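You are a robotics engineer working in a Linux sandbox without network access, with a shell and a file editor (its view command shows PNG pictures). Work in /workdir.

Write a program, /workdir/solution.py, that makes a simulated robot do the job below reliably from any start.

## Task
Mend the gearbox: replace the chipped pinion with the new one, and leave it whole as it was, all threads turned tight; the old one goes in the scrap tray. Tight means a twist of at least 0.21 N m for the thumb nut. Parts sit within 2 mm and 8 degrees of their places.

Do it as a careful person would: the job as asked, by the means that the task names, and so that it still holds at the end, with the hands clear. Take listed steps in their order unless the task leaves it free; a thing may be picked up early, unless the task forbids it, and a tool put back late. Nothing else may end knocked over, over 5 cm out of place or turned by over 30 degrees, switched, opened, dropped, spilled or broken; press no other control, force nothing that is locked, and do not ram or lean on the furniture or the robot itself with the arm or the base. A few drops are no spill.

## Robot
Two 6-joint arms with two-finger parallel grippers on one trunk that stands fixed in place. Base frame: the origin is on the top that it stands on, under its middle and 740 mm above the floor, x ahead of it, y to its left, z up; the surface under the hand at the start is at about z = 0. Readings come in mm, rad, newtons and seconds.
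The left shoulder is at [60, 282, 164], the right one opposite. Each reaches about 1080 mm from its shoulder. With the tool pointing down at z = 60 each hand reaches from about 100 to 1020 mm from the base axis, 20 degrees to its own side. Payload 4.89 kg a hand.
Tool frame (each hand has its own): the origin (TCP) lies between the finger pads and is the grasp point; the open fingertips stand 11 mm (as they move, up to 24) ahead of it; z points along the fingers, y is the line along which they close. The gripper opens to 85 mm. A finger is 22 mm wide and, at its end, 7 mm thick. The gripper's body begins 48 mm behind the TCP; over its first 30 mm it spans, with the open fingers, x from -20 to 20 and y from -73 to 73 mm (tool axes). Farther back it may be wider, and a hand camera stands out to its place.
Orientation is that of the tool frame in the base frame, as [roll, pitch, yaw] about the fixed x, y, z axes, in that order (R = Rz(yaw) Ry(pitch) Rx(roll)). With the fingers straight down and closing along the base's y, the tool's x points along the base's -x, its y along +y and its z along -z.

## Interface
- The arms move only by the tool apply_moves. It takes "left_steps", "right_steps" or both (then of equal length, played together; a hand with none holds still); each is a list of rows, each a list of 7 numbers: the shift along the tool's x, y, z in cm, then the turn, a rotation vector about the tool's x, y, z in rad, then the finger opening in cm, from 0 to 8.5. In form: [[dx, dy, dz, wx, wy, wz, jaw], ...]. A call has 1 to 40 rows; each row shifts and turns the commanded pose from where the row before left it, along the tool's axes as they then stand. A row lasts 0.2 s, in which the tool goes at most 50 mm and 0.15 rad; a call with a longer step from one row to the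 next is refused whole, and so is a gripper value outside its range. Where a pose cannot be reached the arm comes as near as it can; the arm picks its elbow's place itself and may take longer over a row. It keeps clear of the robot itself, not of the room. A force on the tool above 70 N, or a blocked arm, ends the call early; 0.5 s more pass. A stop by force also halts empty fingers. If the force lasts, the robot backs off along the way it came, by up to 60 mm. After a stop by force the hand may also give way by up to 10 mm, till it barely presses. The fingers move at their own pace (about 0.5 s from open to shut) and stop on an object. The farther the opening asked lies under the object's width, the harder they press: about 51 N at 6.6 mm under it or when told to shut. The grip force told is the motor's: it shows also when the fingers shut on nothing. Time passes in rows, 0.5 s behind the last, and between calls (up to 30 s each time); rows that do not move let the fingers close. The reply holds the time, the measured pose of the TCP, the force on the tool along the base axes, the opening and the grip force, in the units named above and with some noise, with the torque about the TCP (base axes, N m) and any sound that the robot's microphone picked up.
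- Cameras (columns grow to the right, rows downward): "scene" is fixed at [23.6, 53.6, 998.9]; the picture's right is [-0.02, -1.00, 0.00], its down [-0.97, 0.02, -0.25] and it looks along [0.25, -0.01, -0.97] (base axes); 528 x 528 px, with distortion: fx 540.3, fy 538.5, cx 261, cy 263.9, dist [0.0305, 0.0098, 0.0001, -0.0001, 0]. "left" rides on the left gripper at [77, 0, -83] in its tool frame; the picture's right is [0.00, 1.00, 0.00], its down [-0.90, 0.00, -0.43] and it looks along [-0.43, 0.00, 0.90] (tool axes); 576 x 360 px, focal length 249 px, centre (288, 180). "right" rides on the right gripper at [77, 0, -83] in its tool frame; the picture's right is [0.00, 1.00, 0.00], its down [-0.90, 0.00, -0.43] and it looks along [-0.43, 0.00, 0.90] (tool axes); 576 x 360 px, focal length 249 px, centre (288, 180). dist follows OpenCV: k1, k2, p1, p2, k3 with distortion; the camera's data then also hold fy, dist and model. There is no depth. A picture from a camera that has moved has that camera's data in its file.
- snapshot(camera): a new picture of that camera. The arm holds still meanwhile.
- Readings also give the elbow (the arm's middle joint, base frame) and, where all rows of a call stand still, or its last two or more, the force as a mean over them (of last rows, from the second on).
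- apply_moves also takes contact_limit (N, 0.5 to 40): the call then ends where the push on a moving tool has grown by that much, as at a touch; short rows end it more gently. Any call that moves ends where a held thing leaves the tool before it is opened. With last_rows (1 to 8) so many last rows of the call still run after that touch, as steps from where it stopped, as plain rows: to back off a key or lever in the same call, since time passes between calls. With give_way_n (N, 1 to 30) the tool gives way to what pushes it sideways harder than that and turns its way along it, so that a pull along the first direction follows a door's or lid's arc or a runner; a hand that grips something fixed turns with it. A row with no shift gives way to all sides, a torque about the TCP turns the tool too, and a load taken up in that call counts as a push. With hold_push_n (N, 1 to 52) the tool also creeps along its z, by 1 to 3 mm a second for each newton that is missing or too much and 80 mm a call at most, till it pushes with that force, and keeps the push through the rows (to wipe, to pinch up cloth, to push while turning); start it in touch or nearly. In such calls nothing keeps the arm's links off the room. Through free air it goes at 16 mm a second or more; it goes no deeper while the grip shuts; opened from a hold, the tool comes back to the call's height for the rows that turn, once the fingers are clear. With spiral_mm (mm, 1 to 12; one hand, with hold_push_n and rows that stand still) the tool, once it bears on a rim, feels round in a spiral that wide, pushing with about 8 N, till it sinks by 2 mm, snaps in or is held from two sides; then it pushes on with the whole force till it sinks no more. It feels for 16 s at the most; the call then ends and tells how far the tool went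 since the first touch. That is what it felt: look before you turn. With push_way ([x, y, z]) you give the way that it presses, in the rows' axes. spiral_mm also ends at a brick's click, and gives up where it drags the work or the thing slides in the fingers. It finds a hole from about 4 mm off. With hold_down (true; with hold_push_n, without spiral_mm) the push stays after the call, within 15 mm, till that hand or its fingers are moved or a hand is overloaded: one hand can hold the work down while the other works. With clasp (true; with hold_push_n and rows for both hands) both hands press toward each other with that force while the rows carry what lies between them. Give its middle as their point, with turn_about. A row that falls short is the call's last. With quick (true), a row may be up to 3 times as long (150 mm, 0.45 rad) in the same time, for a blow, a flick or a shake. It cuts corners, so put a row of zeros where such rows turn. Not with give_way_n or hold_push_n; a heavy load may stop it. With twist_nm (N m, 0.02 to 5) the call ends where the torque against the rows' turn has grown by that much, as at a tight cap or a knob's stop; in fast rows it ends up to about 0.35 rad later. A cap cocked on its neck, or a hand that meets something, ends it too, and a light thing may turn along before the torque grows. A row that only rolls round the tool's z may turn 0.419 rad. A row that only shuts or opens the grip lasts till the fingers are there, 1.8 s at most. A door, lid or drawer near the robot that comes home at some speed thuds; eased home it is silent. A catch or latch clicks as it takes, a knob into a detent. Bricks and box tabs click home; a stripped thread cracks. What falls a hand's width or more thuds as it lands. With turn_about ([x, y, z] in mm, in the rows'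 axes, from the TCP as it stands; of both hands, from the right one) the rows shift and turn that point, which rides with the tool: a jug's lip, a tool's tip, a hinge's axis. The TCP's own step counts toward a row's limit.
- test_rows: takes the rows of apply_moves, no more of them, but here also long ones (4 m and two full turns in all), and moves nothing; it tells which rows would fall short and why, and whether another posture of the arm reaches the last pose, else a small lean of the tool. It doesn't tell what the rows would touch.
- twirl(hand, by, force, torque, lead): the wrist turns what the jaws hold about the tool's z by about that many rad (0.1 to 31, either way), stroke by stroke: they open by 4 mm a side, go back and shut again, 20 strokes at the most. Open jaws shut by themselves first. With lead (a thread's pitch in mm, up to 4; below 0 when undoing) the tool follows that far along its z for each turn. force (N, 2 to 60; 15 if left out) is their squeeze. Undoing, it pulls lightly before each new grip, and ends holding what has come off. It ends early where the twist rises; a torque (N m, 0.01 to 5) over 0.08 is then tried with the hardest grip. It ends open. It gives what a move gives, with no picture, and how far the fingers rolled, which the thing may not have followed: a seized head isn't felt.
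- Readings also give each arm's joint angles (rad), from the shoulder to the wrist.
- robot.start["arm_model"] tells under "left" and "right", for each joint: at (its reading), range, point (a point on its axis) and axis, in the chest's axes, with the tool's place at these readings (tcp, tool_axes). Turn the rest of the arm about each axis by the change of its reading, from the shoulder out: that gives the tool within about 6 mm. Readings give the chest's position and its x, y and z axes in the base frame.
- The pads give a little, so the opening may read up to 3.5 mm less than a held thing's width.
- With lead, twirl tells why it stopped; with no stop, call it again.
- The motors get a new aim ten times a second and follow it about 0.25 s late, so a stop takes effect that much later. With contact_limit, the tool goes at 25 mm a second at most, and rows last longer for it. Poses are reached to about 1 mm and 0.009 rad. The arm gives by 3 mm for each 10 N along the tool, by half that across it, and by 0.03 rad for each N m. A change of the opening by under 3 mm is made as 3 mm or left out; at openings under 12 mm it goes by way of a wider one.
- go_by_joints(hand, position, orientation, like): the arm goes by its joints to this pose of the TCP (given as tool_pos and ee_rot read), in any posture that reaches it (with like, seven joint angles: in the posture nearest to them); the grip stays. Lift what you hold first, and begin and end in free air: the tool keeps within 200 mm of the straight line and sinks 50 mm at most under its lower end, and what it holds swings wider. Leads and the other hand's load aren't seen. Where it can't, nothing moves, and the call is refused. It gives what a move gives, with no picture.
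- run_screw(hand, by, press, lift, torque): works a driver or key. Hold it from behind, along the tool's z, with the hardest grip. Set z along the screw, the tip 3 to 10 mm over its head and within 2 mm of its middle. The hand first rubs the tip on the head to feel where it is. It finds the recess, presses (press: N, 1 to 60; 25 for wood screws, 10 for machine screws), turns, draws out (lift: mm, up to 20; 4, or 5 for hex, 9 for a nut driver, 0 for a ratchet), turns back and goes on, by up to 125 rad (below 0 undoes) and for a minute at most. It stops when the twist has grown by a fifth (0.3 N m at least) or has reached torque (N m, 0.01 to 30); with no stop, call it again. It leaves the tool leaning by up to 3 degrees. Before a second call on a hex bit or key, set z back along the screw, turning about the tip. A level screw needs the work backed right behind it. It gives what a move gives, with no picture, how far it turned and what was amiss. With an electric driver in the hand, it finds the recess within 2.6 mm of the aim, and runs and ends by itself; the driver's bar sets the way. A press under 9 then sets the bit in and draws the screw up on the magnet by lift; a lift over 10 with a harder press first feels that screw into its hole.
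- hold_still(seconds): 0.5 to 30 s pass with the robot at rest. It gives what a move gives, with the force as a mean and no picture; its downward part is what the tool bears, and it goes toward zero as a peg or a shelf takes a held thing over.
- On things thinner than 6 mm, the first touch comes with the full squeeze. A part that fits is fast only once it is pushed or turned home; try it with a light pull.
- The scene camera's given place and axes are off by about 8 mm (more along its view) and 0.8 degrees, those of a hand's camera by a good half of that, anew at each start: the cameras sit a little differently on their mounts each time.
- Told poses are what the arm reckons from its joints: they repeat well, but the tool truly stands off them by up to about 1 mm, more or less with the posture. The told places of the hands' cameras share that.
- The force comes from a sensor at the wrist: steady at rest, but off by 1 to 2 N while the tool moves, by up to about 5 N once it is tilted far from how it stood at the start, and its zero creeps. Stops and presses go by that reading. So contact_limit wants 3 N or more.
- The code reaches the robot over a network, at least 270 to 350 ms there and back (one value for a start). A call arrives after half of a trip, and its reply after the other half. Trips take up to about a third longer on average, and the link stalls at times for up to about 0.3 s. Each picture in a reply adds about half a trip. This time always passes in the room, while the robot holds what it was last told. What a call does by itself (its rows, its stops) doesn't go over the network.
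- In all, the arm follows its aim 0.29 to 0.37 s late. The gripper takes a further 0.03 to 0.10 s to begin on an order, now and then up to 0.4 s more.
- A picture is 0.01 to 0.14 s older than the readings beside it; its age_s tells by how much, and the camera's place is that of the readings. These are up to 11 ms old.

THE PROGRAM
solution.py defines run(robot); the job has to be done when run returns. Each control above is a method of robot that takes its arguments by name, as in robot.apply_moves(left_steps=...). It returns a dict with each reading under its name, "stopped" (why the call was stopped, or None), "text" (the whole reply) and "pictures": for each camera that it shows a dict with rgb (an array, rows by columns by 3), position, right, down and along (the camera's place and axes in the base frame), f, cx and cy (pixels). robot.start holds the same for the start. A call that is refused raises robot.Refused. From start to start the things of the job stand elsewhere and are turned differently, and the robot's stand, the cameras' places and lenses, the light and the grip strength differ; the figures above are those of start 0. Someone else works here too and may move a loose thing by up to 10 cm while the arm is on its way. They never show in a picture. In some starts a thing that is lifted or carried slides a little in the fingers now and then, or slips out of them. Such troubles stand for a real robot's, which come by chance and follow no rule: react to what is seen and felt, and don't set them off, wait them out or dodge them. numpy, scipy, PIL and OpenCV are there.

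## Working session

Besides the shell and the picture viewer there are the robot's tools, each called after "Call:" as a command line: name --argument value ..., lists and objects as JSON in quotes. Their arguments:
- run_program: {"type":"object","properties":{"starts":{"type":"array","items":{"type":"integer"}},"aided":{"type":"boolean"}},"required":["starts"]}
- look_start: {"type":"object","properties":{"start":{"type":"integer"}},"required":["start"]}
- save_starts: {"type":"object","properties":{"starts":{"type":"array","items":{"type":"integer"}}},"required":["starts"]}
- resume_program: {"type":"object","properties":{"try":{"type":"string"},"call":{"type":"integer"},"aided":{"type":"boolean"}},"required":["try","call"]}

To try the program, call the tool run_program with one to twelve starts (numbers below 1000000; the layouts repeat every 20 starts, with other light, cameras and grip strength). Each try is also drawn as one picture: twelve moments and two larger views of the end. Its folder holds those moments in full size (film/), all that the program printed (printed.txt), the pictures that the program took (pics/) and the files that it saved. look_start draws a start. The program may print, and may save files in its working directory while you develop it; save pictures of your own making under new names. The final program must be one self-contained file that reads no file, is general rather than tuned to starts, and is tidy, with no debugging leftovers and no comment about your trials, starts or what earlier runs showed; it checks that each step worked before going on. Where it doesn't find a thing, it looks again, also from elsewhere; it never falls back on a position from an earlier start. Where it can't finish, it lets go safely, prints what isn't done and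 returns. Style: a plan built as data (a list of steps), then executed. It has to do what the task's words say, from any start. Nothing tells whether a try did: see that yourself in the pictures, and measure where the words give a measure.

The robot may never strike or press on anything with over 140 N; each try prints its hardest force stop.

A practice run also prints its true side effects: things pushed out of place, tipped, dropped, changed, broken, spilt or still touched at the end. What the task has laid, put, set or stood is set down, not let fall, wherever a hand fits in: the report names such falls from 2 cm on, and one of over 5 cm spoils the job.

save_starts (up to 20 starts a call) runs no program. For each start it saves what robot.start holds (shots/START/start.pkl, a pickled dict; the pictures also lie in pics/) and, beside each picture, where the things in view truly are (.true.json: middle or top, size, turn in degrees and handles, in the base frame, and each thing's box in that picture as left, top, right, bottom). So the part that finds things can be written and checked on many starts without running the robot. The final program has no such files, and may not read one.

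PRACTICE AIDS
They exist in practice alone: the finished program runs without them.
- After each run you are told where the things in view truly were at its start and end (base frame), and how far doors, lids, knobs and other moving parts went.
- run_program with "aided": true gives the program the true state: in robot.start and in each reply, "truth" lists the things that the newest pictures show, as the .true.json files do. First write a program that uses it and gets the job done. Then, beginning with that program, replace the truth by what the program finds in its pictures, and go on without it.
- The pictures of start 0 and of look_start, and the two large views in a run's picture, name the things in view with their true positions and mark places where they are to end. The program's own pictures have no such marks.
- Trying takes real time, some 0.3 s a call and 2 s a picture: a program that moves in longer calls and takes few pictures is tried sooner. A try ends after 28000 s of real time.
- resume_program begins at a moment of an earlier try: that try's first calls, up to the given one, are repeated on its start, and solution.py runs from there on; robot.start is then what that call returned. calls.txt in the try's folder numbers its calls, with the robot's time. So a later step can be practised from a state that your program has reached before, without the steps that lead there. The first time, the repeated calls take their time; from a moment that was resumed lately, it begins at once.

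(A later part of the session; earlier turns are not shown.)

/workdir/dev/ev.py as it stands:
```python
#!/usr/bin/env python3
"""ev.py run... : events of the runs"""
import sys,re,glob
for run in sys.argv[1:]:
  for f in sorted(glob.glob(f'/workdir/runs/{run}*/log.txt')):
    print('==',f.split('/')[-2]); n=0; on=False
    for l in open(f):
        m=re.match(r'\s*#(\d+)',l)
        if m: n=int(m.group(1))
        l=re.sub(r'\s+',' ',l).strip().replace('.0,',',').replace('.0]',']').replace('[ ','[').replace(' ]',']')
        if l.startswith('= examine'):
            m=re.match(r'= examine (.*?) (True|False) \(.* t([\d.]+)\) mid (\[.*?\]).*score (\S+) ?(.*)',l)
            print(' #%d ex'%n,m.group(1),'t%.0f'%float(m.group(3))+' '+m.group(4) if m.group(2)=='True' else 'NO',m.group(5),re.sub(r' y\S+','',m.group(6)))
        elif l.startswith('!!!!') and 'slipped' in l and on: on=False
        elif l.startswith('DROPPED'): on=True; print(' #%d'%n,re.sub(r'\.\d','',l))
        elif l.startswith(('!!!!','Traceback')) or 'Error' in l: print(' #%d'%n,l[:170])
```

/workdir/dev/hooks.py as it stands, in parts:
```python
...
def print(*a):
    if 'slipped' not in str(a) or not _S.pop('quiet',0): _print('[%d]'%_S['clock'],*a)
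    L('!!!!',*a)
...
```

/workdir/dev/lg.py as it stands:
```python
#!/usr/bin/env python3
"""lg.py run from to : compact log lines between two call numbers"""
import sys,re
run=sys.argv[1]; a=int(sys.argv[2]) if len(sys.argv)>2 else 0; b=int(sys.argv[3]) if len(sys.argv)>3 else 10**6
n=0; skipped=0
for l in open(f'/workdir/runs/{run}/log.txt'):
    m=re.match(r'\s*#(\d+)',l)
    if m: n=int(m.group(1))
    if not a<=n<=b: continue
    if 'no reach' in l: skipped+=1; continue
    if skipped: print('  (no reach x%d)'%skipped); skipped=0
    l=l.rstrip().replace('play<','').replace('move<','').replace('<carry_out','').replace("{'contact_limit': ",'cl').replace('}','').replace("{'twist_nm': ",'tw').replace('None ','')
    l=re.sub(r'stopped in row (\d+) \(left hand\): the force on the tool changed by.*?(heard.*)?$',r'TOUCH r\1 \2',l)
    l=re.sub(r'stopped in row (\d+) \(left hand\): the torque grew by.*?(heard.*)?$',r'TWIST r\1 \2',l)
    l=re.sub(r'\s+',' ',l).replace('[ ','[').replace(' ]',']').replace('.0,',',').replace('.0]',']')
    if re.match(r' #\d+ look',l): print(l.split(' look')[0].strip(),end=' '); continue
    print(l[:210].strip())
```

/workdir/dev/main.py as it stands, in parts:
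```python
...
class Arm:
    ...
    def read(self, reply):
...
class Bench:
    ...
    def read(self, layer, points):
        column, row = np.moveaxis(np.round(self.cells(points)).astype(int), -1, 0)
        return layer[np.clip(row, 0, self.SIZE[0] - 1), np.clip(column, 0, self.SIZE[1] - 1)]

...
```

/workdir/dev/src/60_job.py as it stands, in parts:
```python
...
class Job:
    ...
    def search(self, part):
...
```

Call:
run_program --starts '[40,41,42,43,44,45,46,47,48,49,50,51]'

```text
start 40: the program ran to its end; ended at 612 s after 223 calls; force stops 0; side effects: none; picture: runs/023_start40/film.png
truly, at the start (base frame, mm): ring gear middle [300.0, 120.0, 25.0], turned -90.0 degrees; sun gear middle [300.0, 120.0, 49.0], turned -90.0 degrees; pinion middle [313.0, -100.0, 14.0], turned 110.0 degrees; pinion middle [338.0, 120.0, 30.0], turned 10.0 degrees; pinion middle [281.0, 152.0, 30.0], turned 130.0 degrees; pin spider middle [309.0, 120.0, 54.0], turned -90.0 degrees; bearing bridge middle [300.0, 120.0, 71.0], turned -90.0 degrees; thumb nut middle [300.0, 215.0, 87.0], turned -90.0 degrees; thumb nut middle [300.0, 25.0, 87.0], turned -90.0 degrees; drive knob middle [300.0, 120.0, 94.0], turned -90.0 degrees; chipped pinion middle [281.0, 87.0, 30.0], turned -110.0 degrees; gearbox leaflet middle [585.0, 116.0, 133.0], turned -77.0 degrees; circlip carton middle [710.0, -210.0, 30.0], turned -86.0 degrees; shim carton middle [710.0, 450.0, 22.0], turned -96.0 degrees; grease carton middle [710.0, -325.0, 26.0], turned -91.0 degrees; seal carton middle [710.0, 565.0, 26.0], turned -91.0 degrees
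truly, at the end (base frame, mm): ring gear middle [300.0, 120.0, 25.0], turned -90.0 degrees; sun gear middle [300.0, 120.0, 49.0], turned -90.0 degrees; pinion middle [281.0, 87.0, 30.0], turned 170.0 degrees; pinion middle [338.0, 120.0, 30.0], turned 10.0 degrees; pinion middle [281.0, 153.0, 30.0], turned 130.0 degrees; pin spider middle [310.0, 120.0, 54.0], turned -90.0 degrees; bearing bridge middle [300.0, 120.0, 71.0], turned -90.0 degrees; thumb nut middle [300.0, 215.0, 87.0], turned 128.0 degrees; thumb nut middle [300.0, 25.0, 87.0], turned -118.0 degrees; drive knob middle [300.0, 120.0, 94.0], turned -91.0 degrees; chipped pinion middle [177.0, -95.0, 18.0], turned -170.0 degrees; scrap tray top [177.0, -96.0, 4.0], turned -125.0 degrees; gearbox leaflet middle [585.0, 116.0, 133.0], turned -77.0 degrees; scrap tray middle [177.0, -96.0, 15.0], turned -125.0 degrees
[611] The gearbox is mended.

start 41: the program ran to its end; ended at 624 s after 225 calls; force stops 0; side effects: none; picture: runs/023_start41/film.png
truly, at the start (base frame, mm): ring gear middle [200.0, 120.0, 25.0], turned -90.0 degrees; sun gear middle [200.0, 120.0, 49.0], turned -90.0 degrees; pinion middle [172.0, -82.0, 14.0], turned 166.0 degrees; pinion middle [238.0, 120.0, 30.0], turned 10.0 degrees; pinion middle [181.0, 152.0, 30.0], turned 130.0 degrees; pin spider middle [209.0, 120.0, 54.0], turned -90.0 degrees; bearing bridge middle [200.0, 120.0, 71.0], turned -90.0 degrees; thumb nut middle [200.0, 215.0, 87.0], turned -90.0 degrees; thumb nut middle [200.0, 25.0, 87.0], turned -90.0 degrees; drive knob middle [200.0, 120.0, 94.0], turned -90.0 degrees; chipped pinion middle [181.0, 88.0, 30.0], turned -110.0 degrees; scrap tray top [157.0, -209.0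, 4.0], turned -125.0 degrees; circlip carton middle [610.0, -210.0, 30.0], turned -86.0 degrees; shim carton middle [610.0, 450.0, 22.0], turned -96.0 degrees; gearbox leaflet middle [471.0, 142.0, 133.0], turned -92.0 degrees; grease carton middle [610.0, -325.0, 26.0], turned -91.0 degrees
truly, at the end (base frame, mm): ring gear middle [200.0, 120.0, 25.0], turned -90.0 degrees; sun gear middle [200.0, 120.0, 49.0], turned -90.0 degrees; pinion middle [181.0, 87.0, 30.0], turned -150.0 degrees; pinion middle [238.0, 120.0, 30.0], turned 10.0 degrees; pinion middle [181.0, 153.0, 30.0], turned 130.0 degrees; pin spider middle [210.0, 120.0, 54.0], turned -90.0 degrees; bearing bridge middle [200.0, 119.0, 71.0], turned -90.0 degrees; thumb nut middle [200.0, 215.0, 86.0], turned 46.0 degrees; thumb nut middle [200.0, 25.0, 87.0], turned 105.0 degrees; drive knob middle [200.0, 120.0, 94.0], turned -91.0 degrees; chipped pinion middle [157.0, -210.0, 18.0], turned -169.0 degrees; scrap tray top [157.0, -209.0, 4.0], turned -125.0 degrees; gearbox leaflet middle [471.0, 142.0, 133.0], turned -92.0 degrees; scrap tray middle [157.0, -209.0, 15.0], turned -125.0 degrees
[623] The gearbox is mended.

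start 42: the program ran to its end; ended at 622 s after 224 calls; force stops 0; side effects: none; picture: runs/023_start42/film.png
truly, at the start (base frame, mm): ring gear middle [250.0, 70.0, 25.0], turned -90.0 degrees; sun gear middle [250.0, 70.0, 49.0], turned -90.0 degrees; pinion middle [378.0, 73.0, 14.0], turned -92.0 degrees; pinion middle [288.0, 70.0, 30.0], turned 10.0 degrees; pinion middle [231.0, 102.0, 30.0], turned 130.0 degrees; pin spider middle [259.0, 70.0, 54.0], turned -90.0 degrees; bearing bridge middle [250.0, 70.0, 71.0], turned -90.0 degrees; thumb nut middle [250.0, 165.0, 87.0], turned -90.0 degrees; thumb nut middle [250.0, -25.0, 87.0], turned -90.0 degrees; drive knob middle [250.0, 70.0, 94.0], turned -90.0 degrees; chipped pinion middle [231.0, 37.0, 30.0], turned -110.0 degrees; scrap tray top [164.0, -222.0, 4.0], turned -69.0 degrees; circlip carton middle [660.0, -260.0, 30.0], turned -86.0 degrees; gearbox leaflet middle [523.0, 53.0, 133.0], turned -88.0 degrees; shim carton middle [660.0, 400.0, 22.0], turned -96.0 degrees; grease carton middle [660.0, -375.0, 26.0], turned -91.0 degrees
truly, at the end (base frame, mm): ring gear middle [250.0, 70.0, 25.0], turned -90.0 degrees; sun gear middle [250.0, 70.0, 49.0], turned -90.0 degrees; pinion middle [232.0, 37.0, 30.0], turned -30.0 degrees; pinion middle [288.0, 70.0, 30.0], turned 10.0 degrees; pinion middle [231.0, 102.0, 30.0], turned 131.0 degrees; pin spider middle [260.0, 70.0, 54.0], turned -90.0 degrees; bearing bridge middle [250.0, 70.0, 71.0], turned -90.0 degrees; thumb nut middle [250.0, 165.0, 87.0], turned 61.0 degrees; thumb nut middle [250.0, -25.0, 87.0], turned 115.0 degrees; drive knob middle [250.0, 70.0, 94.0], turned -90.0 degrees; chipped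 pinion middle [163.0, -221.0, 18.0], turned -173.0 degrees; scrap tray top [164.0, -222.0, 4.0], turned -69.0 degrees; gearbox leaflet middle [523.0, 53.0, 133.0], turned -88.0 degrees; scrap tray middle [164.0, -222.0, 15.0], turned -69.0 degrees
[621] The gearbox is mended.

start 43: the program ran to its end; ended at 639 s after 222 calls; force stops 0; side effects: none; picture: runs/023_start43/film.png
truly, at the start (base frame, mm): ring gear middle [300.0, 120.0, 25.0], turned -90.0 degrees; pinion middle [206.0, -92.0, 14.0], turned 23.0 degrees; pinion middle [338.0, 120.0, 30.0], turned 10.0 degrees; pinion middle [281.0, 152.0, 30.0], turned 130.0 degrees; pin spider middle [309.0, 120.0, 54.0], turned -90.0 degrees; bearing bridge middle [300.0, 120.0, 71.0], turned -90.0 degrees; thumb nut middle [300.0, 215.0, 87.0], turned -90.0 degrees; thumb nut middle [300.0, 25.0, 87.0], turned -90.0 degrees; drive knob middle [300.0, 120.0, 94.0], turned -90.0 degrees; chipped pinion middle [281.0, 87.0, 30.0], turned -110.0 degrees; scrap tray top [336.0, -195.0, 4.0], turned -39.0 degrees; circlip carton middle [710.0, -210.0, 30.0], turned -86.0 degrees; grease carton middle [710.0, -325.0, 26.0], turned -91.0 degrees; gearbox leaflet middle [552.0, 24.0, 133.0], turned -93.0 degrees; scrap tray middle [336.0, -195.0, 15.0], turned -39.0 degrees; shim carton middle [710.0, 450.0, 22.0], turned -96.0 degrees
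truly, at the end (base frame, mm): ring gear middle [300.0, 120.0, 25.0], turned -90.0 degrees; sun gear middle [300.0, 120.0, 49.0], turned -93.0 degrees; pinion middle [281.0, 87.0, 30.0], turned 92.0 degrees; pinion middle [338.0, 120.0, 30.0], turned 11.0 degrees; pinion middle [281.0, 153.0, 30.0], turned 131.0 degrees; pin spider middle [310.0, 120.0, 54.0], turned -90.0 degrees; bearing bridge middle [300.0, 120.0, 71.0], turned -90.0 degrees; thumb nut middle [300.0, 215.0, 87.0], turned 124.0 degrees; thumb nut middle [300.0, 25.0, 87.0], turned 119.0 degrees; drive knob middle [300.0, 120.0, 94.0], turned -91.0 degrees; chipped pinion middle [337.0, -195.0, 18.0], turned -169.0 degrees; scrap tray top [336.0, -195.0, 4.0], turned -39.0 degrees; gearbox leaflet middle [552.0, 24.0, 133.0], turned -93.0 degrees; scrap tray middle [336.0, -195.0, 15.0], turned -39.0 degrees
[638] The gearbox is mended.

start 44: the program ran to its end; ended at 597 s after 221 calls; force stops 0; side effects: none; picture: runs/023_start44/film.png
truly, at the start (base frame, mm): ring gear middle [300.0, 120.0, 25.0], turned -90.0 degrees; sun gear middle [300.0, 120.0, 49.0], turned -90.0 degrees; pinion middle [225.0, -59.0, 14.0], turned 123.0 degrees; pinion middle [338.0, 120.0, 30.0], turned 10.0 degrees; pinion middle [281.0, 152.0, 30.0], turned 130.0 degrees; pin spider middle [309.0, 120.0, 54.0], turned -90.0 degrees; bearing bridge middle [300.0, 120.0, 71.0], turned -90.0 degrees; thumb nut middle [300.0, 215.0, 87.0], turned -90.0 degrees; thumb nut middle [300.0, 25.0, 87.0], turned -90.0 degrees; drive knob middle [300.0, 120.0, 94.0], turned -90.0 degrees; chipped pinion middle [281.0, 87.0, 30.0], turned -110.0 degrees; circlip carton middle [710.0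, -210.0, 30.0], turned -86.0 degrees; grease carton middle [710.0, -325.0, 26.0], turned -91.0 degrees; gearbox leaflet middle [611.0, 109.0, 133.0], turned -103.0 degrees; shim carton middle [710.0, 450.0, 22.0], turned -96.0 degrees; seal carton middle [710.0, 565.0, 26.0], turned -91.0 degrees
truly, at the end (base frame, mm): ring gear middle [300.0, 120.0, 25.0], turned -90.0 degrees; sun gear middle [300.0, 120.0, 49.0], turned -89.0 degrees; pinion middle [281.0, 87.0, 30.0], turned 169.0 degrees; pinion middle [338.0, 120.0, 30.0], turned 10.0 degrees; pinion middle [281.0, 152.0, 30.0], turned 130.0 degrees; pin spider middle [309.0, 120.0, 54.0], turned -90.0 degrees; bearing bridge middle [300.0, 120.0, 71.0], turned -90.0 degrees; thumb nut middle [300.0, 215.0, 87.0], turned 122.0 degrees; thumb nut middle [300.0, 25.0, 87.0], turned 123.0 degrees; drive knob middle [300.0, 120.0, 94.0], turned -90.0 degrees; chipped pinion middle [272.0, -173.0, 18.0], turned -164.0 degrees; scrap tray top [271.0, -173.0, 4.0], turned 86.0 degrees; gearbox leaflet middle [611.0, 109.0, 133.0], turned -103.0 degrees; scrap tray middle [271.0, -173.0, 15.0], turned 86.0 degrees
[597] The gearbox is mended.

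start 45: the program ran to its end; ended at 681 s after 264 calls; force stops 1, the hardest at 84 N; side effects: none; picture: runs/023_start45/film.png
truly, at the start (base frame, mm): ring gear middle [300.0, 120.0, 25.0], turned -90.0 degrees; sun gear middle [300.0, 120.0, 49.0], turned -90.0 degrees; pinion middle [219.0, -68.0, 14.0], turned -150.0 degrees; pinion middle [338.0, 120.0, 30.0], turned 10.0 degrees; pinion middle [281.0, 152.0, 30.0], turned 130.0 degrees; pin spider middle [309.0, 120.0, 54.0], turned -90.0 degrees; bearing bridge middle [300.0, 120.0, 71.0], turned -90.0 degrees; thumb nut middle [300.0, 215.0, 87.0], turned -90.0 degrees; thumb nut middle [300.0, 25.0, 87.0], turned -90.0 degrees; drive knob middle [300.0, 120.0, 94.0], turned -90.0 degrees; chipped pinion middle [281.0, 87.0, 30.0], turned -110.0 degrees; scrap tray top [211.0, -215.0, 4.0], turned -86.0 degrees; gearbox leaflet middle [566.0, 124.0, 133.0], turned -87.0 degrees; circlip carton middle [710.0, -210.0, 30.0], turned -86.0 degrees; grease carton middle [710.0, -325.0, 26.0], turned -91.0 degrees; shim carton middle [710.0, 450.0, 22.0], turned -96.0 degrees
truly, at the end (base frame, mm): ring gear middle [300.0, 120.0, 25.0], turned -90.0 degrees; sun gear middle [300.0, 120.0, 49.0], turned -92.0 degrees; pinion middle [282.0, 87.0, 30.0], turned -89.0 degrees; pinion middle [338.0, 120.0, 30.0], turned 10.0 degrees; pinion middle [281.0, 153.0, 30.0], turned 131.0 degrees; pin spider middle [309.0, 120.0, 54.0], turned -90.0 degrees; bearing bridge middle [300.0, 119.0, 71.0], turned -90.0 degrees; thumb nut middle [300.0, 215.0, 87.0], turned 121.0 degrees; thumb nut middle [300.0, 25.0, 87.0], turned 124.0 degrees; drive knob middle [300.0, 120.0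, 94.0], turned -115.0 degrees; chipped pinion middle [211.0, -215.0, 18.0], turned -159.0 degrees; scrap tray top [211.0, -215.0, 4.0], turned -86.0 degrees; gearbox leaflet middle [566.0, 124.0, 133.0], turned -87.0 degrees; scrap tray middle [211.0, -215.0, 15.0], turned -86.0 degrees
[50] Could not pull the knob off: stopped in row 3 (left hand): the force on the tool passed its limit at 84 N (the readings are from after the stop); the commanded pose is now the measured one.
[680] The gearbox is mended.

start 46: the program ran to its end; ended at 752 s after 288 calls; force stops 0; side effects: none; picture: runs/023_start46/film.png
truly, at the start (base frame, mm): ring gear middle [300.0, 120.0, 25.0], turned -90.0 degrees; sun gear middle [300.0, 120.0, 49.0], turned -90.0 degrees; pinion middle [213.0, -76.0, 14.0], turned -125.0 degrees; pinion middle [338.0, 120.0, 30.0], turned 10.0 degrees; pinion middle [281.0, 152.0, 30.0], turned 130.0 degrees; pin spider middle [309.0, 120.0, 54.0], turned -90.0 degrees; bearing bridge middle [300.0, 120.0, 71.0], turned -90.0 degrees; thumb nut middle [300.0, 215.0, 87.0], turned -90.0 degrees; thumb nut middle [300.0, 25.0, 87.0], turned -90.0 degrees; drive knob middle [300.0, 120.0, 94.0], turned -90.0 degrees; chipped pinion middle [281.0, 88.0, 30.0], turned -110.0 degrees; scrap tray top [323.0, -125.0, 4.0], turned -97.0 degrees; gearbox leaflet middle [531.0, 80.0, 133.0], turned -90.0 degrees; shim carton middle [710.0, 450.0, 22.0], turned -96.0 degrees; circlip carton middle [710.0, -210.0, 30.0], turned -86.0 degrees; seal carton middle [710.0, 565.0, 26.0], turned -91.0 degrees
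truly, at the end (base frame, mm): ring gear middle [300.0, 120.0, 25.0], turned -90.0 degrees; sun gear middle [300.0, 120.0, 49.0], turned -91.0 degrees; pinion middle [281.0, 87.0, 30.0], turned -30.0 degrees; pinion middle [338.0, 120.0, 30.0], turned 11.0 degrees; pinion middle [281.0, 152.0, 30.0], turned 132.0 degrees; pin spider middle [310.0, 120.0, 54.0], turned -90.0 degrees; bearing bridge middle [300.0, 120.0, 71.0], turned -90.0 degrees; thumb nut middle [300.0, 215.0, 87.0], turned 120.0 degrees; thumb nut middle [300.0, 25.0, 87.0], turned -132.0 degrees; drive knob middle [300.0, 120.0, 94.0], turned -90.0 degrees; chipped pinion middle [323.0, -125.0, 18.0], turned -166.0 degrees; scrap tray top [323.0, -125.0, 4.0], turned -97.0 degrees; gearbox leaflet middle [531.0, 80.0, 133.0], turned -90.0 degrees; scrap tray middle [323.0, -125.0, 15.0], turned -97.0 degrees
[240] Could not undo the right nut: the check failed.
[467] Could not put the bridge back: the bridge has slipped out of the fingers.
[751] The gearbox is mended.

start 47: the program ran to its end; ended at 662 s after 244 calls; force stops 2, the hardest at 112 N; side effects: none; picture: runs/023_start47/film.png
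truly, at the start (base frame, mm): ring gear middle [300.0, 120.0, 25.0], turned -90.0 degrees; pinion middle [137.0, -100.0, 14.0], turned -140.0 degrees; pinion middle [338.0, 120.0, 30.0], turned 10.0 degrees; pinion middle [281.0, 152.0, 30.0], turned 130.0 degrees; pin spider middle [309.0, 120.0, 54.0], turned -90.0 degrees; bearing bridge middle [300.0, 120.0, 71.0], turned -90.0 degrees; thumb nut middle [300.0, 215.0, 87.0], turned -90.0 degrees; thumb nut middle [300.0, 25.0, 87.0], turned -90.0 degrees; drive knob middle [300.0, 120.0, 94.0], turned -90.0 degrees; chipped pinion middle [281.0, 88.0, 30.0], turned -110.0 degrees; gearbox leaflet middle [606.0, 159.0, 133.0], turned -103.0 degrees; shim carton middle [710.0, 450.0, 22.0], turned -96.0 degrees; circlip carton middle [710.0, -210.0, 30.0], turned -86.0 degrees; scrap tray middle [356.0, -158.0, 15.0], turned -67.0 degrees; seal carton middle [710.0, 565.0, 26.0], turned -91.0 degrees; grease carton middle [710.0, -325.0, 26.0], turned -91.0 degrees
truly, at the end (base frame, mm): ring gear middle [300.0, 120.0, 25.0], turned -90.0 degrees; sun gear middle [300.0, 120.0, 49.0], turned -90.0 degrees; pinion middle [281.0, 88.0, 30.0], turned -90.0 degrees; pinion middle [338.0, 120.0, 30.0], turned 10.0 degrees; pinion middle [281.0, 153.0, 30.0], turned 130.0 degrees; pin spider middle [310.0, 120.0, 54.0], turned -90.0 degrees; bearing bridge middle [299.0, 120.0, 71.0], turned -90.0 degrees; thumb nut middle [300.0, 215.0, 87.0], turned 127.0 degrees; thumb nut middle [300.0, 25.0, 87.0], turned 124.0 degrees; drive knob middle [300.0, 120.0, 94.0], turned -68.0 degrees; chipped pinion middle [356.0, -158.0, 18.0], turned -170.0 degrees; scrap tray top [356.0, -158.0, 4.0], turned -67.0 degrees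; gearbox leaflet middle [606.0, 159.0, 133.0], turned -103.0 degrees; scrap tray middle [356.0, -158.0, 15.0], turned -67.0 degrees
[53] Could not pull the knob off: stopped in row 3 (left hand): the force on the tool passed its limit at 87 N (the readings are from after the stop); the commanded pose is now the measured one.
[661] The gearbox is mended.

start 48: the program ran to its end; ended at 628 s after 221 calls; force stops 0; side effects: none; picture: runs/023_start48/film.png
truly, at the start (base frame, mm): ring gear middle [250.0, 70.0, 25.0], turned -90.0 degrees; sun gear middle [250.0, 70.0, 49.0], turned -90.0 degrees; pinion middle [145.0, -109.0, 14.0], turned 61.0 degrees; pinion middle [288.0, 70.0, 30.0], turned 10.0 degrees; pinion middle [231.0, 102.0, 30.0], turned 130.0 degrees; pin spider middle [259.0, 70.0, 54.0], turned -90.0 degrees; bearing bridge middle [250.0, 70.0, 71.0], turned -90.0 degrees; thumb nut middle [250.0, 165.0, 87.0], turned -90.0 degrees; thumb nut middle [250.0, -25.0, 87.0], turned -90.0 degrees; drive knob middle [250.0, 70.0, 94.0], turned -90.0 degrees; chipped pinion middle [231.0, 37.0, 30.0], turned -110.0 degrees; scrap tray top [260.0, -220.0, 4.0], turned -175.0 degrees; gearbox leaflet middle [484.0, 33.0, 133.0], turned -83.0 degrees; circlip carton middle [660.0, -260.0, 30.0], turned -86.0 degrees; shim carton middle [660.0, 400.0, 22.0], turned -96.0 degrees; grease carton middle [660.0, -375.0, 26.0], turned -91.0 degrees
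truly, at the end (base frame, mm): ring gear middle [250.0, 70.0, 25.0], turned -90.0 degrees; sun gear middle [250.0, 70.0, 49.0], turned -91.0 degrees; pinion middle [231.0, 37.0, 30.0], turned 130.0 degrees; pinion middle [288.0, 70.0, 30.0], turned 10.0 degrees; pinion middle [231.0, 102.0, 30.0], turned 130.0 degrees; pin spider middle [260.0, 70.0, 54.0], turned -90.0 degrees; bearing bridge middle [250.0, 69.0, 71.0], turned -90.0 degrees; thumb nut middle [250.0, 165.0, 87.0], turned 121.0 degrees; thumb nut middle [250.0, -25.0, 87.0], turned 116.0 degrees; drive knob middle [250.0, 70.0, 94.0], turned -90.0 degrees; chipped pinion middle [259.0, -220.0, 18.0], turned -170.0 degrees; scrap tray top [260.0, -221.0, 4.0], turned -175.0 degrees; gearbox leaflet middle [484.0, 33.0, 133.0], turned -83.0 degrees; scrap tray middle [260.0, -221.0, 15.0], turned -175.0 degrees
[627] The gearbox is mended.

start 49: the program ran to its end; ended at 791 s after 307 calls; force stops 0; side effects: none; picture: runs/023_start49/film.png
truly, at the start (base frame, mm): ring gear middle [300.0, 120.0, 25.0], turned -90.0 degrees; sun gear middle [300.0, 120.0, 49.0], turned -90.0 degrees; pinion middle [338.0, 120.0, 30.0], turned 10.0 degrees; pinion middle [281.0, 152.0, 30.0], turned 130.0 degrees; pin spider middle [309.0, 120.0, 54.0], turned -90.0 degrees; bearing bridge middle [300.0, 120.0, 71.0], turned -90.0 degrees; thumb nut middle [300.0, 215.0, 87.0], turned -90.0 degrees; thumb nut middle [300.0, 25.0, 87.0], turned -90.0 degrees; drive knob middle [300.0, 120.0, 94.0], turned -90.0 degrees; chipped pinion middle [281.0, 87.0, 30.0], turned -110.0 degrees; gearbox leaflet middle [531.0, 25.0, 133.0], turned -94.0 degrees; grease carton middle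 [710.0, -325.0, 26.0], turned -91.0 degrees; shim carton middle [710.0, 450.0, 22.0], turned -96.0 degrees; scrap tray middle [212.0, -196.0, 15.0], turned -86.0 degrees
truly, at the end (base frame, mm): ring gear middle [301.0, 119.0, 25.0], turned -90.0 degrees; sun gear middle [300.0, 120.0, 49.0], turned -90.0 degrees; pinion middle [353.0, -112.0, 14.0], turned 63.0 degrees; pinion middle [338.0, 120.0, 30.0], turned 9.0 degrees; pinion middle [281.0, 152.0, 30.0], turned 130.0 degrees; pin spider middle [559.0, 465.0, 10.0], turned -90.0 degrees; bearing bridge middle [385.0, 480.0, 5.0], turned 45.0 degrees; thumb nut middle [474.0, 375.0, 11.0], turned -149.0 degrees; thumb nut middle [264.0, -75.0, 11.0], turned -149.0 degrees; drive knob middle [385.0, 345.0, 14.0], turned -90.0 degrees; chipped pinion middle [312.0, 84.0, 30.0], turned -169.0 degrees; scrap tray top [212.0, -196.0, 4.0], turned -86.0 degrees; seal carton middle [710.0, 565.0, 26.0], turned -91.0 degrees; bearing carton middle [710.0, 680.0, 30.0], turned -86.0 degrees; shim carton middle [710.0, 450.0, 22.0], turned -96.0 degrees
[292] Could not put the chipped pinion in the scrap tray: the chipped pinion has slipped out of the fingers.
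[498] Could not put the chipped pinion in the scrap tray: the chipped pinion is not to be seen.
[644] Could not put the chipped pinion in the scrap tray: the chipped pinion is not to be seen.
[788] Could not put the chipped pinion in the scrap tray: the chipped pinion is not to be seen.
[791] Not done: put the chipped pinion in the scrap tray; put the new pinion in; put the spider back; put the bridge back; screw the left nut on; turn the left nut tight; screw the right nut on; turn the right nut tight; put the knob back; press the knob home; take the hand away.

start 50: the program ran to its end; ended at 629 s after 233 calls; force stops 0; side effects: none; picture: runs/023_start50/film.png
truly, at the start (base frame, mm): ring gear middle [300.0, 120.0, 25.0], turned -90.0 degrees; sun gear middle [300.0, 120.0, 49.0], turned -90.0 degrees; pinion middle [224.0, -102.0, 14.0], turned 95.0 degrees; pinion middle [338.0, 120.0, 30.0], turned 10.0 degrees; pinion middle [281.0, 152.0, 30.0], turned 130.0 degrees; pin spider middle [309.0, 120.0, 54.0], turned -90.0 degrees; bearing bridge middle [300.0, 120.0, 71.0], turned -90.0 degrees; thumb nut middle [300.0, 215.0, 87.0], turned -90.0 degrees; thumb nut middle [300.0, 25.0, 87.0], turned -90.0 degrees; drive knob middle [300.0, 120.0, 94.0], turned -90.0 degrees; chipped pinion middle [281.0, 88.0, 30.0], turned -110.0 degrees; scrap tray top [350.0, -189.0, 4.0], turned -60.0 degrees; shim carton middle [710.0, 450.0, 22.0], turned -96.0 degrees; gearbox leaflet middle [586.0, 129.0, 133.0], turned -79.0 degrees; seal carton middle [710.0, 565.0, 26.0], turned -91.0 degrees; scrap tray middle [350.0, -189.0, 15.0], turned -60.0 degrees
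truly, at the end (base frame, mm): ring gear middle [300.0, 120.0, 25.0], turned -90.0 degrees; sun gear middle [300.0, 120.0, 49.0], turned -89.0 degrees; pinion middle [282.0, 87.0, 30.0], turned 150.0 degrees; pinion middle [338.0, 120.0, 30.0], turned 10.0 degrees; pinion middle [281.0, 153.0, 30.0], turned 130.0 degrees; pin spider middle [310.0, 120.0, 54.0], turned -90.0 degrees; bearing bridge middle [301.0, 120.0, 71.0], turned -90.0 degrees; thumb nut middle [300.0, 215.0, 87.0], turned 127.0 degrees; thumb nut middle [300.0, 25.0, 87.0], turned 123.0 degrees; drive knob middle [300.0, 120.0, 94.0], turned -90.0 degrees; chipped pinion middle [351.0, -188.0, 18.0], turned -175.0 degrees; scrap tray top [350.0, -189.0, 4.0], turned -60.0 degrees; gearbox leaflet middle [586.0, 129.0, 133.0], turned -79.0 degrees; scrap tray middle [350.0, -189.0, 15.0], turned -60.0 degrees
[628] The gearbox is mended.

start 51: the program ran to its end; ended at 610 s after 221 calls; force stops 0; side effects: none; picture: runs/023_start51/film.png
truly, at the start (base frame, mm): ring gear middle [250.0, 70.0, 25.0], turned -90.0 degrees; sun gear middle [250.0, 70.0, 49.0], turned -90.0 degrees; pinion middle [184.0, -138.0, 14.0], turned 93.0 degrees; pinion middle [288.0, 70.0, 30.0], turned 10.0 degrees; pinion middle [231.0, 102.0, 30.0], turned 130.0 degrees; pin spider middle [259.0, 70.0, 54.0], turned -90.0 degrees; bearing bridge middle [250.0, 70.0, 71.0], turned -90.0 degrees; thumb nut middle [250.0, 165.0, 87.0], turned -90.0 degrees; thumb nut middle [250.0, -25.0, 87.0], turned -90.0 degrees; drive knob middle [250.0, 70.0, 94.0], turned -90.0 degrees; chipped pinion middle [231.0, 37.0, 30.0], turned -110.0 degrees; gearbox leaflet middle [586.0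, 56.0, 133.0], turned -99.0 degrees; shim carton middle [660.0, 400.0, 22.0], turned -96.0 degrees; circlip carton middle [660.0, -260.0, 30.0], turned -86.0 degrees; scrap tray middle [348.0, -213.0, 15.0], turned -62.0 degrees; grease carton middle [660.0, -375.0, 26.0], turned -91.0 degrees
truly, at the end (base frame, mm): ring gear middle [250.0, 70.0, 25.0], turned -90.0 degrees; sun gear middle [250.0, 70.0, 49.0], turned -89.0 degrees; pinion middle [231.0, 37.0, 30.0], turned 170.0 degrees; pinion middle [288.0, 70.0, 30.0], turned 10.0 degrees; pinion middle [231.0, 102.0, 30.0], turned 130.0 degrees; pin spider middle [260.0, 70.0, 54.0], turned -90.0 degrees; bearing bridge middle [250.0, 70.0, 71.0], turned -90.0 degrees; thumb nut middle [250.0, 165.0, 87.0], turned 129.0 degrees; thumb nut middle [250.0, -25.0, 87.0], turned 109.0 degrees; drive knob middle [250.0, 70.0, 94.0], turned -90.0 degrees; chipped pinion middle [348.0, -213.0, 18.0], turned -162.0 degrees; scrap tray top [348.0, -213.0, 4.0], turned -62.0 degrees; gearbox leaflet middle [586.0, 56.0, 133.0], turned -99.0 degrees; scrap tray middle [348.0, -213.0, 15.0], turned -62.0 degrees
[609] The gearbox is mended.
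```

```bash
cd /workdir/dev; ./lg.py 023_start45 17 40; echo; ./lg.py 023_start47 17 50; ./ev.py 023_start45 023_start46 023_start47 023_start49 023_start50| cut -c1-120
```

```text
#17 t42 approach n15 (298.6 119.3 122.0 y-0.1 t0.0) F [0.5 0.1 0.2] T0.03 w54.5 g0
#18 t45 seize n6 cl5 (300.9 119.2 105.7 y-0.1 t0.1) F [0.4 -0.1 0.3] T0.01 w54.5 g0
#19 t47 seize<g n1 (300.9 119.3 105.7 y-0.1 t0.1) F [0.3 0.1 0.7] T0.01 w41.6 g46
= seize knob (299.9 119.5 80.0 y0.0 t0.0) mid [299.9 119.5 94.] grasp (-1.0 0.2 -25.7 y0.1 t0.1) score None
#20 = pick knob (300.4 118.7 80.0 y-0.4 t0.0) mid [300.4 118.7 94.] grasp (-0.5 -0.5 -25.7 y-0.3 t0.1) score [1]
#22 t49 lift n2 (300.2 119.8 121.8 y-0.1 t0.2) F [3.6 -0.6 -19.6] T-0.01 w41.6 g46
#23 t50 park n11 (304.9 113.3 124.0 y0.2 t3.6) F [2.9 1.8 2.6] T0.01 w42.4 g47 heard: pop | stops so far: 1, the hardest at 84 N | stopped in row 3 (left hand): the force on the tool passed its limit at 84 N (
!!!! Could not pull the knob off: stopped in row 3 (left hand): the force on the tool passed its limit at 84 N (the readings are from after the stop); the commanded pose is now the measured one.
#25 t52 lift n1 (303.6 113.4 126.2 y0.2 t4.0) F [2. 2. -1.4] T-0.01 w42.0 g47 stops so far: 1, the hardest at 84 N
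#26 t55 park n13 (370.7 -89.5 63.0 y-0.1 t0.2) F [0.2 0.3 0.3] T0.01 w42.0 g47 stops so far: 1, the hardest at 84 N
#27 = track_held knob (370.1 -90.0 37.3 y-0.4 t0.2) mid [370.1 -90. 51.3] grasp (-0.5 -0.5 -25.7 y-0.3 t0.1) score 0.28
#28 t59 set_down<park n15 cl3 (370.2 -89.4 26.6 y-0.0 t0.2) F [0.2 -0.2 0.9] T0.02 w40.8 g42 stops so far: 1, the hardest at 84 N | TOUCH r14
#29 t62 release<set_down n5 (370.2 -89.6 58.6 y-0.1 t0.2) F [0.1 -0.2 -0.6] T0.01 w54.5 g0 stops so far: 1, the hardest at 84 N
#31 t63 approach n2 (370.3 -89.5 57.9 y-0.4 t0.1) F [0.4 -0.3 -0.3] T0.00 w54.5 g0 stops so far: 1, the hardest at 84 N
#32 = locate knob False (365.3 -89.6 0.0 y8.5 t0.0) mid [365.3 -89.6 14.] score 0.98
#34 t66 approach n3 (364.6 -90.0 58.0 y8.7 t0.1) F [0.7 0.1 -0.2] T-0.01 w54.5 g0 stops so far: 1, the hardest at 84 N
#35 = locate knob True (365.3 -89.6 0.0 y8.8 t0.0) mid [365.3 -89.6 14.] score 1.0
#36 t69 seize n10 cl5 (365.4 -89.3 26.6 y8.6 t0.1) F [0.3 -0.1 0.3] T0.02 w54.5 g0 stops so far: 1, the hardest at 84 N
#37 t71 seize<g n1 (365.4 -89.2 26.9 y8.6 t0.1) F [-0.1 0.4 2.2] T0.03 w41.2 g47 stops so far: 1, the hardest at 84 N
= seize knob (365.3 -89.6 0.0 y8.8 t0.0) mid [365.3 -89.6 14.] grasp (-0.2 -0.5 -26.9 y0.2 t0.1) score None
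#38 = pick knob (365.3 -89.8 0.0 y8.8 t0.0) mid [365.3 -89.8 14.] grasp (-0.3 -0.6 -26.9 y0.2 t0.1) score [0.94]
#40 t75 park n8 (339.5 -179.8 63.9 y8.6 t0.1) F [0.2 0.4 -0.3] T0.02 w41.2 g47 stops so far: 1, the hardest at 84 N

#17 t45 approach n14 (299.7 120.6 122.2 y0.2 t0.3) F [0.1 0. -0.5] T0.04 w54.4 g0
#18 t47 seize n6 cl5 (299.2 119.6 106.0 y-0.1 t0.2) F [-0.3 -0.2 0.2] T0.01 w54.4 g0
#19 t49 seize<g n1 (299.3 119.6 106.2 y-0.1 t0.2) F [0.1 -0.1 0.2] T0.02 w41.6 g40
= seize knob (299.3 120.1 80.0 y-0.0 t0.0) mid [299.3 120.1 94.] grasp (0.0 0.6 -26.2 y0.1 t0.2) score None
#20 = pick knob (299.5 119.8 80.0 y-0.1 t0.0) mid [299.5 119.8 94.] grasp (0.2 0.3 -26.2 y-0.0 t0.2) score [0.99]
#22 t52 lift n2 (298.5 119.9 122.6 y-0.1 t0.2) F [4.2 -2.4 -20.6] T-0.02 w41.6 g40
#23 t53 park n11 (306.6 129.8 128.9 y-0.3 t2.8) F [-1.5 -6.6 -2.4] T-0.01 w42.5 g39 heard: pop | stops so far: 1, the hardest at 87 N | stopped in row 3 (left hand): the force on the tool passed its limit at 8
!!!! Could not pull the knob off: stopped in row 3 (left hand): the force on the tool passed its limit at 87 N (the readings are from after the stop); the commanded pose is now the measured one.
#25 t55 lift n1 (306.3 129.7 129.1 y-0.4 t3.0) F [-0.5 -5.4 -3.8] T-0.01 w42.5 g39 stops so far: 1, the hardest at 87 N
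#26 t57 park n12 (307.6 130.9 128.5 y-0.7 t5.9) F [-0.4 -7.6 -1.7] T0.05 w42.5 g39 stops so far: 2, the hardest at 112 N | stopped in row 3 (left hand): the force on the tool passed its limit at 112 N (the rea
#27 t58 let_go n33 cl4 (307.8 129.8 129.2 y-0.8 t5.7) F [-0.3 -1. -1.1] T0.01 w42.5 g38 stops so far: 2, the hardest at 112 N | TOUCH r2
#28 t60 let_go n1 (307.9 130.2 128.1 y-0.8 t6.1) F [-0. -0.2 -0.7] T-0.01 w53.3 g0 stops so far: 2, the hardest at 112 N
#29 t61 let_go n2 (307.9 129.8 150.5 y-0.8 t6.0) F [-0.1 -0.1 -0.9] T-0.02 w53.3 g0 stops so far: 2, the hardest at 112 N
#31 t67 look_from<look_at n23 (307.5 129.7 164.1 y-149.0 t0.2) F [-0.1 -0.1 0.] T-0.01 w85.1 g0 stops so far: 2, the hardest at 112 N
#32 #34 t73 look_from<look_at n17 (307.5 128.8 149.1 y-28.9 t0.3) F [0.2 0.1 -0.3] T0.00 w85.1 g0 stops so far: 2, the hardest at 112 N
#35 #37 t78 look_from<look_at n17 (307.7 128.5 149.6 y90.9 t0.2) F [-0.5 0.3 -0.5] T0.00 w85.1 g0 stops so far: 2, the hardest at 112 N
#38 #39 = measure_on_axis knob False (300.2 122.7 93.7 y-6.6 t5.2) mid [300.6 123.9 107.6] score 0.22
= examine knob True (300.2 122.7 93.7 y-6.6 t5.2) mid [300.6 123.9 107.6] score 0.22
#40 t88 approach n17 (301.1 125.2 135.8 y-0.0 t5.3) F [0.3 -0.2 -0.2] T0.01 w55.3 g0 stops so far: 2, the hardest at 112 N
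#41 t90 seize n6 cl5 (300.9 124.5 119.1 y-0.0 t5.1) F [0.3 0.2 -0.3] T0.00 w55.3 g0 stops so far: 2, the hardest at 112 N
#42 t92 seize<g n1 (301.1 124.7 119.5 y0.0 t5.1) F [0.3 0.3 -0.1] T0.00 w40.3 g40 stops so far: 2, the hardest at 112 N
= seize knob (300.2 122.7 93.7 y-6.6 t5.2) mid [300.6 123.9 107.6] grasp (-0.3 0.2 -25.9 y-6.6 t0.3) score None
#43 = pick knob (300.7 122.5 93.7 y-6.7 t5.2) mid [301.1 123.7 107.6] grasp (0.2 -0.0 -25.9 y-6.7 t0.3) score [1]
#45 t94 lift n1 (300.9 124.4 129.0 y0.0 t5.1) F [0.2 0. -1.1] T-0.02 w40.3 g40 stops so far: 2, the hardest at 112 N
#46 t98 park n11 (385.1 330.0 62.8 y-0.2 t0.2) F [0.3 -0.2 -0.7] T0.01 w40.3 g40 stops so far: 2, the hardest at 112 N
#47 = track_held knob (385.2 329.9 36.9 y-6.9 t0.5) mid [385.3 330. 50.9] grasp (0.2 -0.0 -25.9 y-6.7 t0.3) score 0.99
#48 t102 set_down<park n15 cl3 (385.2 330.0 25.5 y-0.2 t0.2) F [0.3 -0.2 0.7] T0.02 w40.3 g40 stops so far: 2, the hardest at 112 N | TOUCH r14
#49 t104 release<set_down n5 (384.8 329.9 57.8 y-0.2 t0.2) F [-0.2 0.1 -0.5] T-0.01 w54.4 g0 stops so far: 2, the hardest at 112 N
#50 = locate knob True (384.9 330.1 0.1 y-6.8 t0.0) mid [384.9 330.1 14.1] score 1.0
STEP undo the left nut t104
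== 023_start45
 #23 !!!! Could not pull the knob off: stopped in row 3 (left hand): the force on the tool passed its limit at 84 N (the
 #126 ex tray t0 [211. -214.7 15.] 0.83 
 #139 ex tray t0 [210.9 -214.6 15.] 0.81 
 #264 !!!! The gearbox is mended.
== 023_start46
 #74 ex right nut t49 [138.8 86.6 13.7] 0.94 
 #74 !!!! Could not undo the right nut: the check failed.
 #94 ex right nut t0 [145.3 0.6 10.5] 0.97 
 #184 !!!! Could not put the bridge back: the bridge has slipped out of the fingers.
 #195 ex bridge t0 [508.2 438. 5.] 0.96 
 #288 !!!! The gearbox is mended.
== 023_start47
 #23 !!!! Could not pull the knob off: stopped in row 3 (left hand): the force on the tool passed its limit at 87 N (the
 #39 ex knob t5 [300.6 123.9 107.6] 0.22 
 #244 !!!! The gearbox is mended.
== 023_start49
 #99 !!!! Could not put the chipped pinion in the scrap tray: the chipped pinion has slipped out of the fingers.
 #113 ex chipped pinion NO 0.37 
 #125 ex chipped pinion t22 [311.3 85.4 38.3] 0.69 
 #125 !!!! drag chipped pinion
 #139 ex chipped pinion NO 0.56 
 #151 ex chipped pinion NO 0.31 
 #163 ex chipped pinion NO 0.35 
 #185 !!!! Could not put the chipped pinion in the scrap tray: the chipped pinion is not to be seen.
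 #199 ex chipped pinion NO 0.6 
 #211 ex chipped pinion NO 0.3 
 #223 ex chipped pinion NO 0.36 
 #245 !!!! Could not put the chipped pinion in the scrap tray: the chipped pinion is not to be seen.
 #259 ex chipped pinion NO 0.57 
 #271 ex chipped pinion NO 0.3 
 #283 ex chipped pinion NO 0.38 
 #305 !!!! Could not put the chipped pinion in the scrap tray: the chipped pinion is not to be seen.
 #307 !!!! Not done: put the chipped pinion in the scrap tray; put the new pinion in; put the spider back; put the bridg
== 023_start50
 #140 ex bridge t0 [347.4 454.4 5.] 0.9 
 #233 !!!! The gearbox is mended.
```

```bash
cd /workdir/dev; python3 - <<'EOF'
import glob,re
for f in sorted(glob.glob('/workdir/runs/*/log.txt')):
    L=open(f).read().split('\n')
    for i,l in enumerate(L):
        if 'has slipped' in l and not any('DROPPED' in x for x in L[max(0,i-3):i]):
            k=max(j for j in range(i) if '= seize' in L[j] or '= pick' in L[j] or '= grasp' in L[j] or 'STEP' in L[j]); calls=[x for x in L[k:i] if re.match(r'\s*#\d+ t',x)]
            nxt=[x for x in L[i:] if '= examine' in x and 'True' in x][:1]
            s=lambda x:re.sub(r'\s+',' ',x)
            print(f.split('/')[-2],re.search(r'the (.*?) has slipped',l).group(1).split('the ')[-1],'from',re.search(r'\(.*?\)',L[k]).group(0) if '(' in L[k] else '','|',[re.search(r' (n\d+)',c).group(1)+re.search(r'\([-\d. ]+',c).group(0)+' '+str(re.findall(r'row (\d+)',c)) for c in calls[-2:]],'->',nxt and s(re.search(r't[\d.]+\) mid \[.*?\]',nxt[0]).group(0)))
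EOF
grep -h "pop" ../runs/02[123]_*/log.txt | sed 's/.*lift/lift/' | cut -c1-110 | awk '{print $4,$5,$6,$9,$10,$11,$12}' | tr '\n' ';' | cut -c1-1500
```

```text
016_start0 spider from (340.5 345.2 0.0 y-0.1 t0.0) | ["n15(330.5 286.3 122.9  ['8']"] -> []
018_start11 left nut from (399.8 329.5 0.0 y-60.4 t0.0) | ["n15(252.7 167.2 126.3  ['14']"] -> []
018_start2 bridge from (505.1 435.9 0.0 y0.1 t0.0) | ["n29(505.4 435.0 112.9  ['5']"] -> []
018_start7 left nut from (299.8 214.6 76.0 y0.2 t0.0) | ['n1(299.5 215.0 127.7  []', "n12(414.8 419.8 65.1  ['12']"] -> []
022_start23 chipped pinion from (281.1 88.0 16.0 y-9.9 t0.0) | ['n4(280.4 88.2 106.2  []', "n16(285.9 62.4 140.5  ['5']"] -> []
022_start29 bridge from (385.0 480.6 0.6 y134.9 t0.0) | ["n30(363.3 384.2 63.7  ['11']"] -> t0.0) mid [370.3 416.7 5. ]
022_start30 spider from (300.9 119.7 44.0 y-0.3 t0.0) | ['n4(300.7 119.9 134.3  []', "n15(358.2 467.4 93.0  ['15']"] -> t10.1) mid [362.8 462.5 15.8]
022_start30 new pinion from (224.6 -101.4 0.0 y-4.4 t0.0) | ["n20(233.3 -71.6 77.4  ['6']"] -> t0.0) mid [226.6 -92.3 14. ]
022_start31 knob from (250.1 70.2 80.0 y0.1 t0.0) | ['n2(250.7 69.9 128.9  []', "n12(354.6 269.7 62.8  ['12']"] -> t46.6) mid [248.6 225.1 16.5]
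023_start46 bridge from (505.9 435.0 0.0 y44.7 t0.0) | ["n31(505.5 434.9 135.2  ['5']"] -> t0.0) mid [508.2 438. 5. ]
023_start49 chipped pinion from (281.8 87.3 16.0 y-10.0 t0.0) | ['n4(281.4 87.9 106.2  []', "n16(268.6 32.8 140.1  ['6']"] -> t21.7) mid [311.3 85.4 38.3]
n2 (199.6 120.5 t0.1) F [-0.1 0.;n2 (300.9 120.5 t0.4) F [-0.2 -0.2;n2 (299.9 120.1 t0.0) F [ 0.4;n2 (300.3 119.9 t0.4) F [0.5 0.5;n2 (299.3 120.2 t0.2) F [ 0.;n2 (249.7 70.2 t0.2) F [-0.1 -0.6;n2 (199.2 119.3 t0.1) F [-0.2 -0.6;n2 (248.3 69.9 t0.1) F [0.3 0.;n2 (299.2 120.2 t0.1) F [ 0.4;n2 (300.6 120.6 t0.3) F [-0.1 0.2;n2 (250.3 69.9 t0.1) F [-0.3 -0.2;n2 (300.4 120.3 t0.3) F [-0.6 0.8;n2 (300.6 120.0 t0.4) F [-0.1 -0.1;n2 (250.7 69.9 t0.1) F [-0.1 -0.4;119.2 130.4 y0.1 [ 0.4 0.3 -0.9];119.8 129.4 y-0.4 [ 0. 0.1 -1.5];69.1 129.7 y-0.1 [-0.1 -0.2 0.1] T0.01;119.1 129.3 y-0.2 [-0.2 0.3 -1.5] T-0.01;120.6 129.9 y0.3 [ 0.1 0.3 -1.1];n11 (304.9 113.3 t3.6) F [2.9 1.8;120.6 129.5 y-0.1 [-0.3 0.3 -0.2] T0.01;n11 (306.6 129.8 t2.8) F [-1.5 -6.6;69.5 129.9 y-0.4 [-0.2 -0.3 -0.8] T-0.01;120.2 129.6 y-0.1 [ 0.2 -0.3 0.1];119.3 129.8 y-0.0 [-0.5 -0.2 -0.9] T-0.02;70.5 129.2 y0.1 [ 0.7 -1. -0.5];
```

```bash
cd /workdir/dev; ./lg.py 023_start46 52 64 | cut -c1-150; ./lg.py 023_start45 108 144 | grep -v "look_from" | cut -c1-150; grep -h "locate tray\|is_scrapped" ../runs/02[23]_*/log.txt | sed 's/.*score//; s/TRUE.*//' | tr '\n' ' '
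```

```text
#52 t164 holds_by_thread<unscrew n34 (300.0 25.1 104.0 y108.2 t0.1) F [2.3 -1.9 -11.1] T-0.01 w28.8 g51
#53 t173 holds_by_thread<unscrew n34 (300.1 24.8 105.6 y108.3 t0.2) F [2.5 -5.9 -11.2] T-0.01 w28.8 g51
#54 t182 holds_by_thread<unscrew n34 (300.1 24.8 106.6 y107.9 t0.1) F [0.7 -1.3 -12.3] T0.03 w28.8 g51
#55 t190 holds_by_thread<unscrew n34 (300.2 24.9 107.9 y108.0 t0.0) F [0.9 -1.5 -11.9] T0.05 w28.8 g51
#56 t199 holds_by_thread<unscrew n34 (300.1 24.9 109.4 y108.3 t0.1) F [1. -1.5 -11.7] T0.05 w28.8 g50
#57 t207 holds_by_thread<unscrew n34 (300.4 25.3 115.1 y108.1 t0.0) F [-0.7 -0.4 -0.2] T0.01 w28.8 g51
#59 t209 lift n1 (300.4 25.4 127.0 y108.1 t0.0) F [-0.4 -0.4 -0.6] T0.00 w28.8 g51
#60 t212 park n9 (144.0 89.4 64.8 y108.2 t0.4) F [-0.2 0.3 -0.1] T-0.01 w28.8 g51
#61 = track_held right nut (144.3 89.9 36.8 y-57.0 t0.3) mid [144.3 89.9 47.3] grasp (0.5 -0.6 -28.0 y-165.1 t0.1) score 0.98
#62 t216 set_down<park n15 cl3 (145.0 89.5 23.8 y105.6 t0.3) F [-0.7 -0.2 0.6] T0.02 w29.3 g38 TOUCH r15
#63 t218 release<set_down n5 (144.9 89.6 56.1 y105.6 t0.3) F [-0.2 -0.3 0.] T0.01 w43.2 g0
#64 
#109 STEP put the chipped pinion in the scrap tray t299
#110 t304 approach n12 (281.4 87.1 71.4 y60.3 t0.2) F [-0.3 0. 0.6] T0.01 w34.4 g0 stops so far: 1, the hardest at 84 N
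#111 t306 seize n6 cl5 (281.0 87.3 55.3 y59.8 t0.2) F [0.3 -0.2 0.5] T0.01 w34.4 g0 stops so far: 1, the hardest at 84 N
#112 t307 seize<g n1 (281.1 87.2 55.4 y59.9 t0.1) F [0. 0.2 0.7] T0.00 w21.6 g47 stops so far: 1, the hardest at 84 N
= seize chipped pinion (281.2 87.0 16.0 y-9.3 t0.0) mid [281.2 87. 30.] grasp (-0.0 -0.1 -39.4 y-69.2 t0.1) score None
#113 = pick chipped pinion (281.2 87.0 16.0 y-9.3 t0.0) mid [281.2 87. 30.] grasp (-0.0 -0.1 -39.4 y-69.2 t0.1) score [0.16]
#115 t310 lift n4 (281.2 87.3 105.9 y59.9 t0.1) F [0.2 0.1 -0.7] T-0.01 w21.6 g47 stops so far: 1, the hardest at 84 N
#116 t314 scrap n18 (211.3 -214.1 90.7 y-1.3 t0.1) F [0.3 0.5 -0.2] T0.00 w21.6 g47 stops so far: 1, the hardest at 84 N
#126 = examine tray True (211.0 -214.7 0.0 y94.5 t0.0) mid [211. -214.7 15.] score 0.83
= locate tray False (211.0 -214.7 0.0 y94.5 t0.0) mid [211. -214.7 15.] score 0.83
#128 t335 lift n6 (211.5 -214.7 106.4 y55.1 t0.1) F [0.1 0.1 0.4] T0.03 w21.2 g47 stops so far: 1, the hardest at 84 N
#129 t338 scrap n9 (210.5 -214.5 91.5 y-1.2 t0.3) F [0.3 0.1 -0.4] T-0.02 w21.2 g47 stops so far: 1, the hardest at 84 N
#139 = examine tray True (210.9 -214.6 0.0 y94.5 t0.0) mid [210.9 -214.6 15.] score 0.81
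= locate tray False (210.9 -214.6 0.0 y94.5 t0.0) mid [210.9 -214.6 15.] score 0.81
#141 t359 lift n6 (210.9 -214.4 105.7 y55.3 t0.4) F [0.1 0.1 0.6] T0.03 w20.4 g47 stops so far: 1, the hardest at 84 N
#142 t362 scrap n9 (211.0 -214.1 92.0 y-1.5 t0.1) F [0.1 -0.2 -0.4] T-0.01 w20.4 g46 stops so far: 1, the hardest at 84 N
#143 = locate tray True (210.6 -214.9 0.0 y94.4 t0.0) mid [210.6 -214.9 15.] score 0.62
#144 = track_held chipped pinion (211.0 -214.1 52.6 y-70.7 t0.2) mid [210.9 -214.2 66.6] grasp (-0.0 -0.1 -39.4 y-69.2 t0.1) score 0.29
 0.99   0.72   0.76   0.84   0.67   0.98   0.97   0.71   0.96   0.97   0.77   0.75   0.9   0.74   0.92   0.75   0.98   0.89   0.83   0.81   0.62   0.83   0.85   0.97   0.86   0.83   0.83   0.8   0.75  
```

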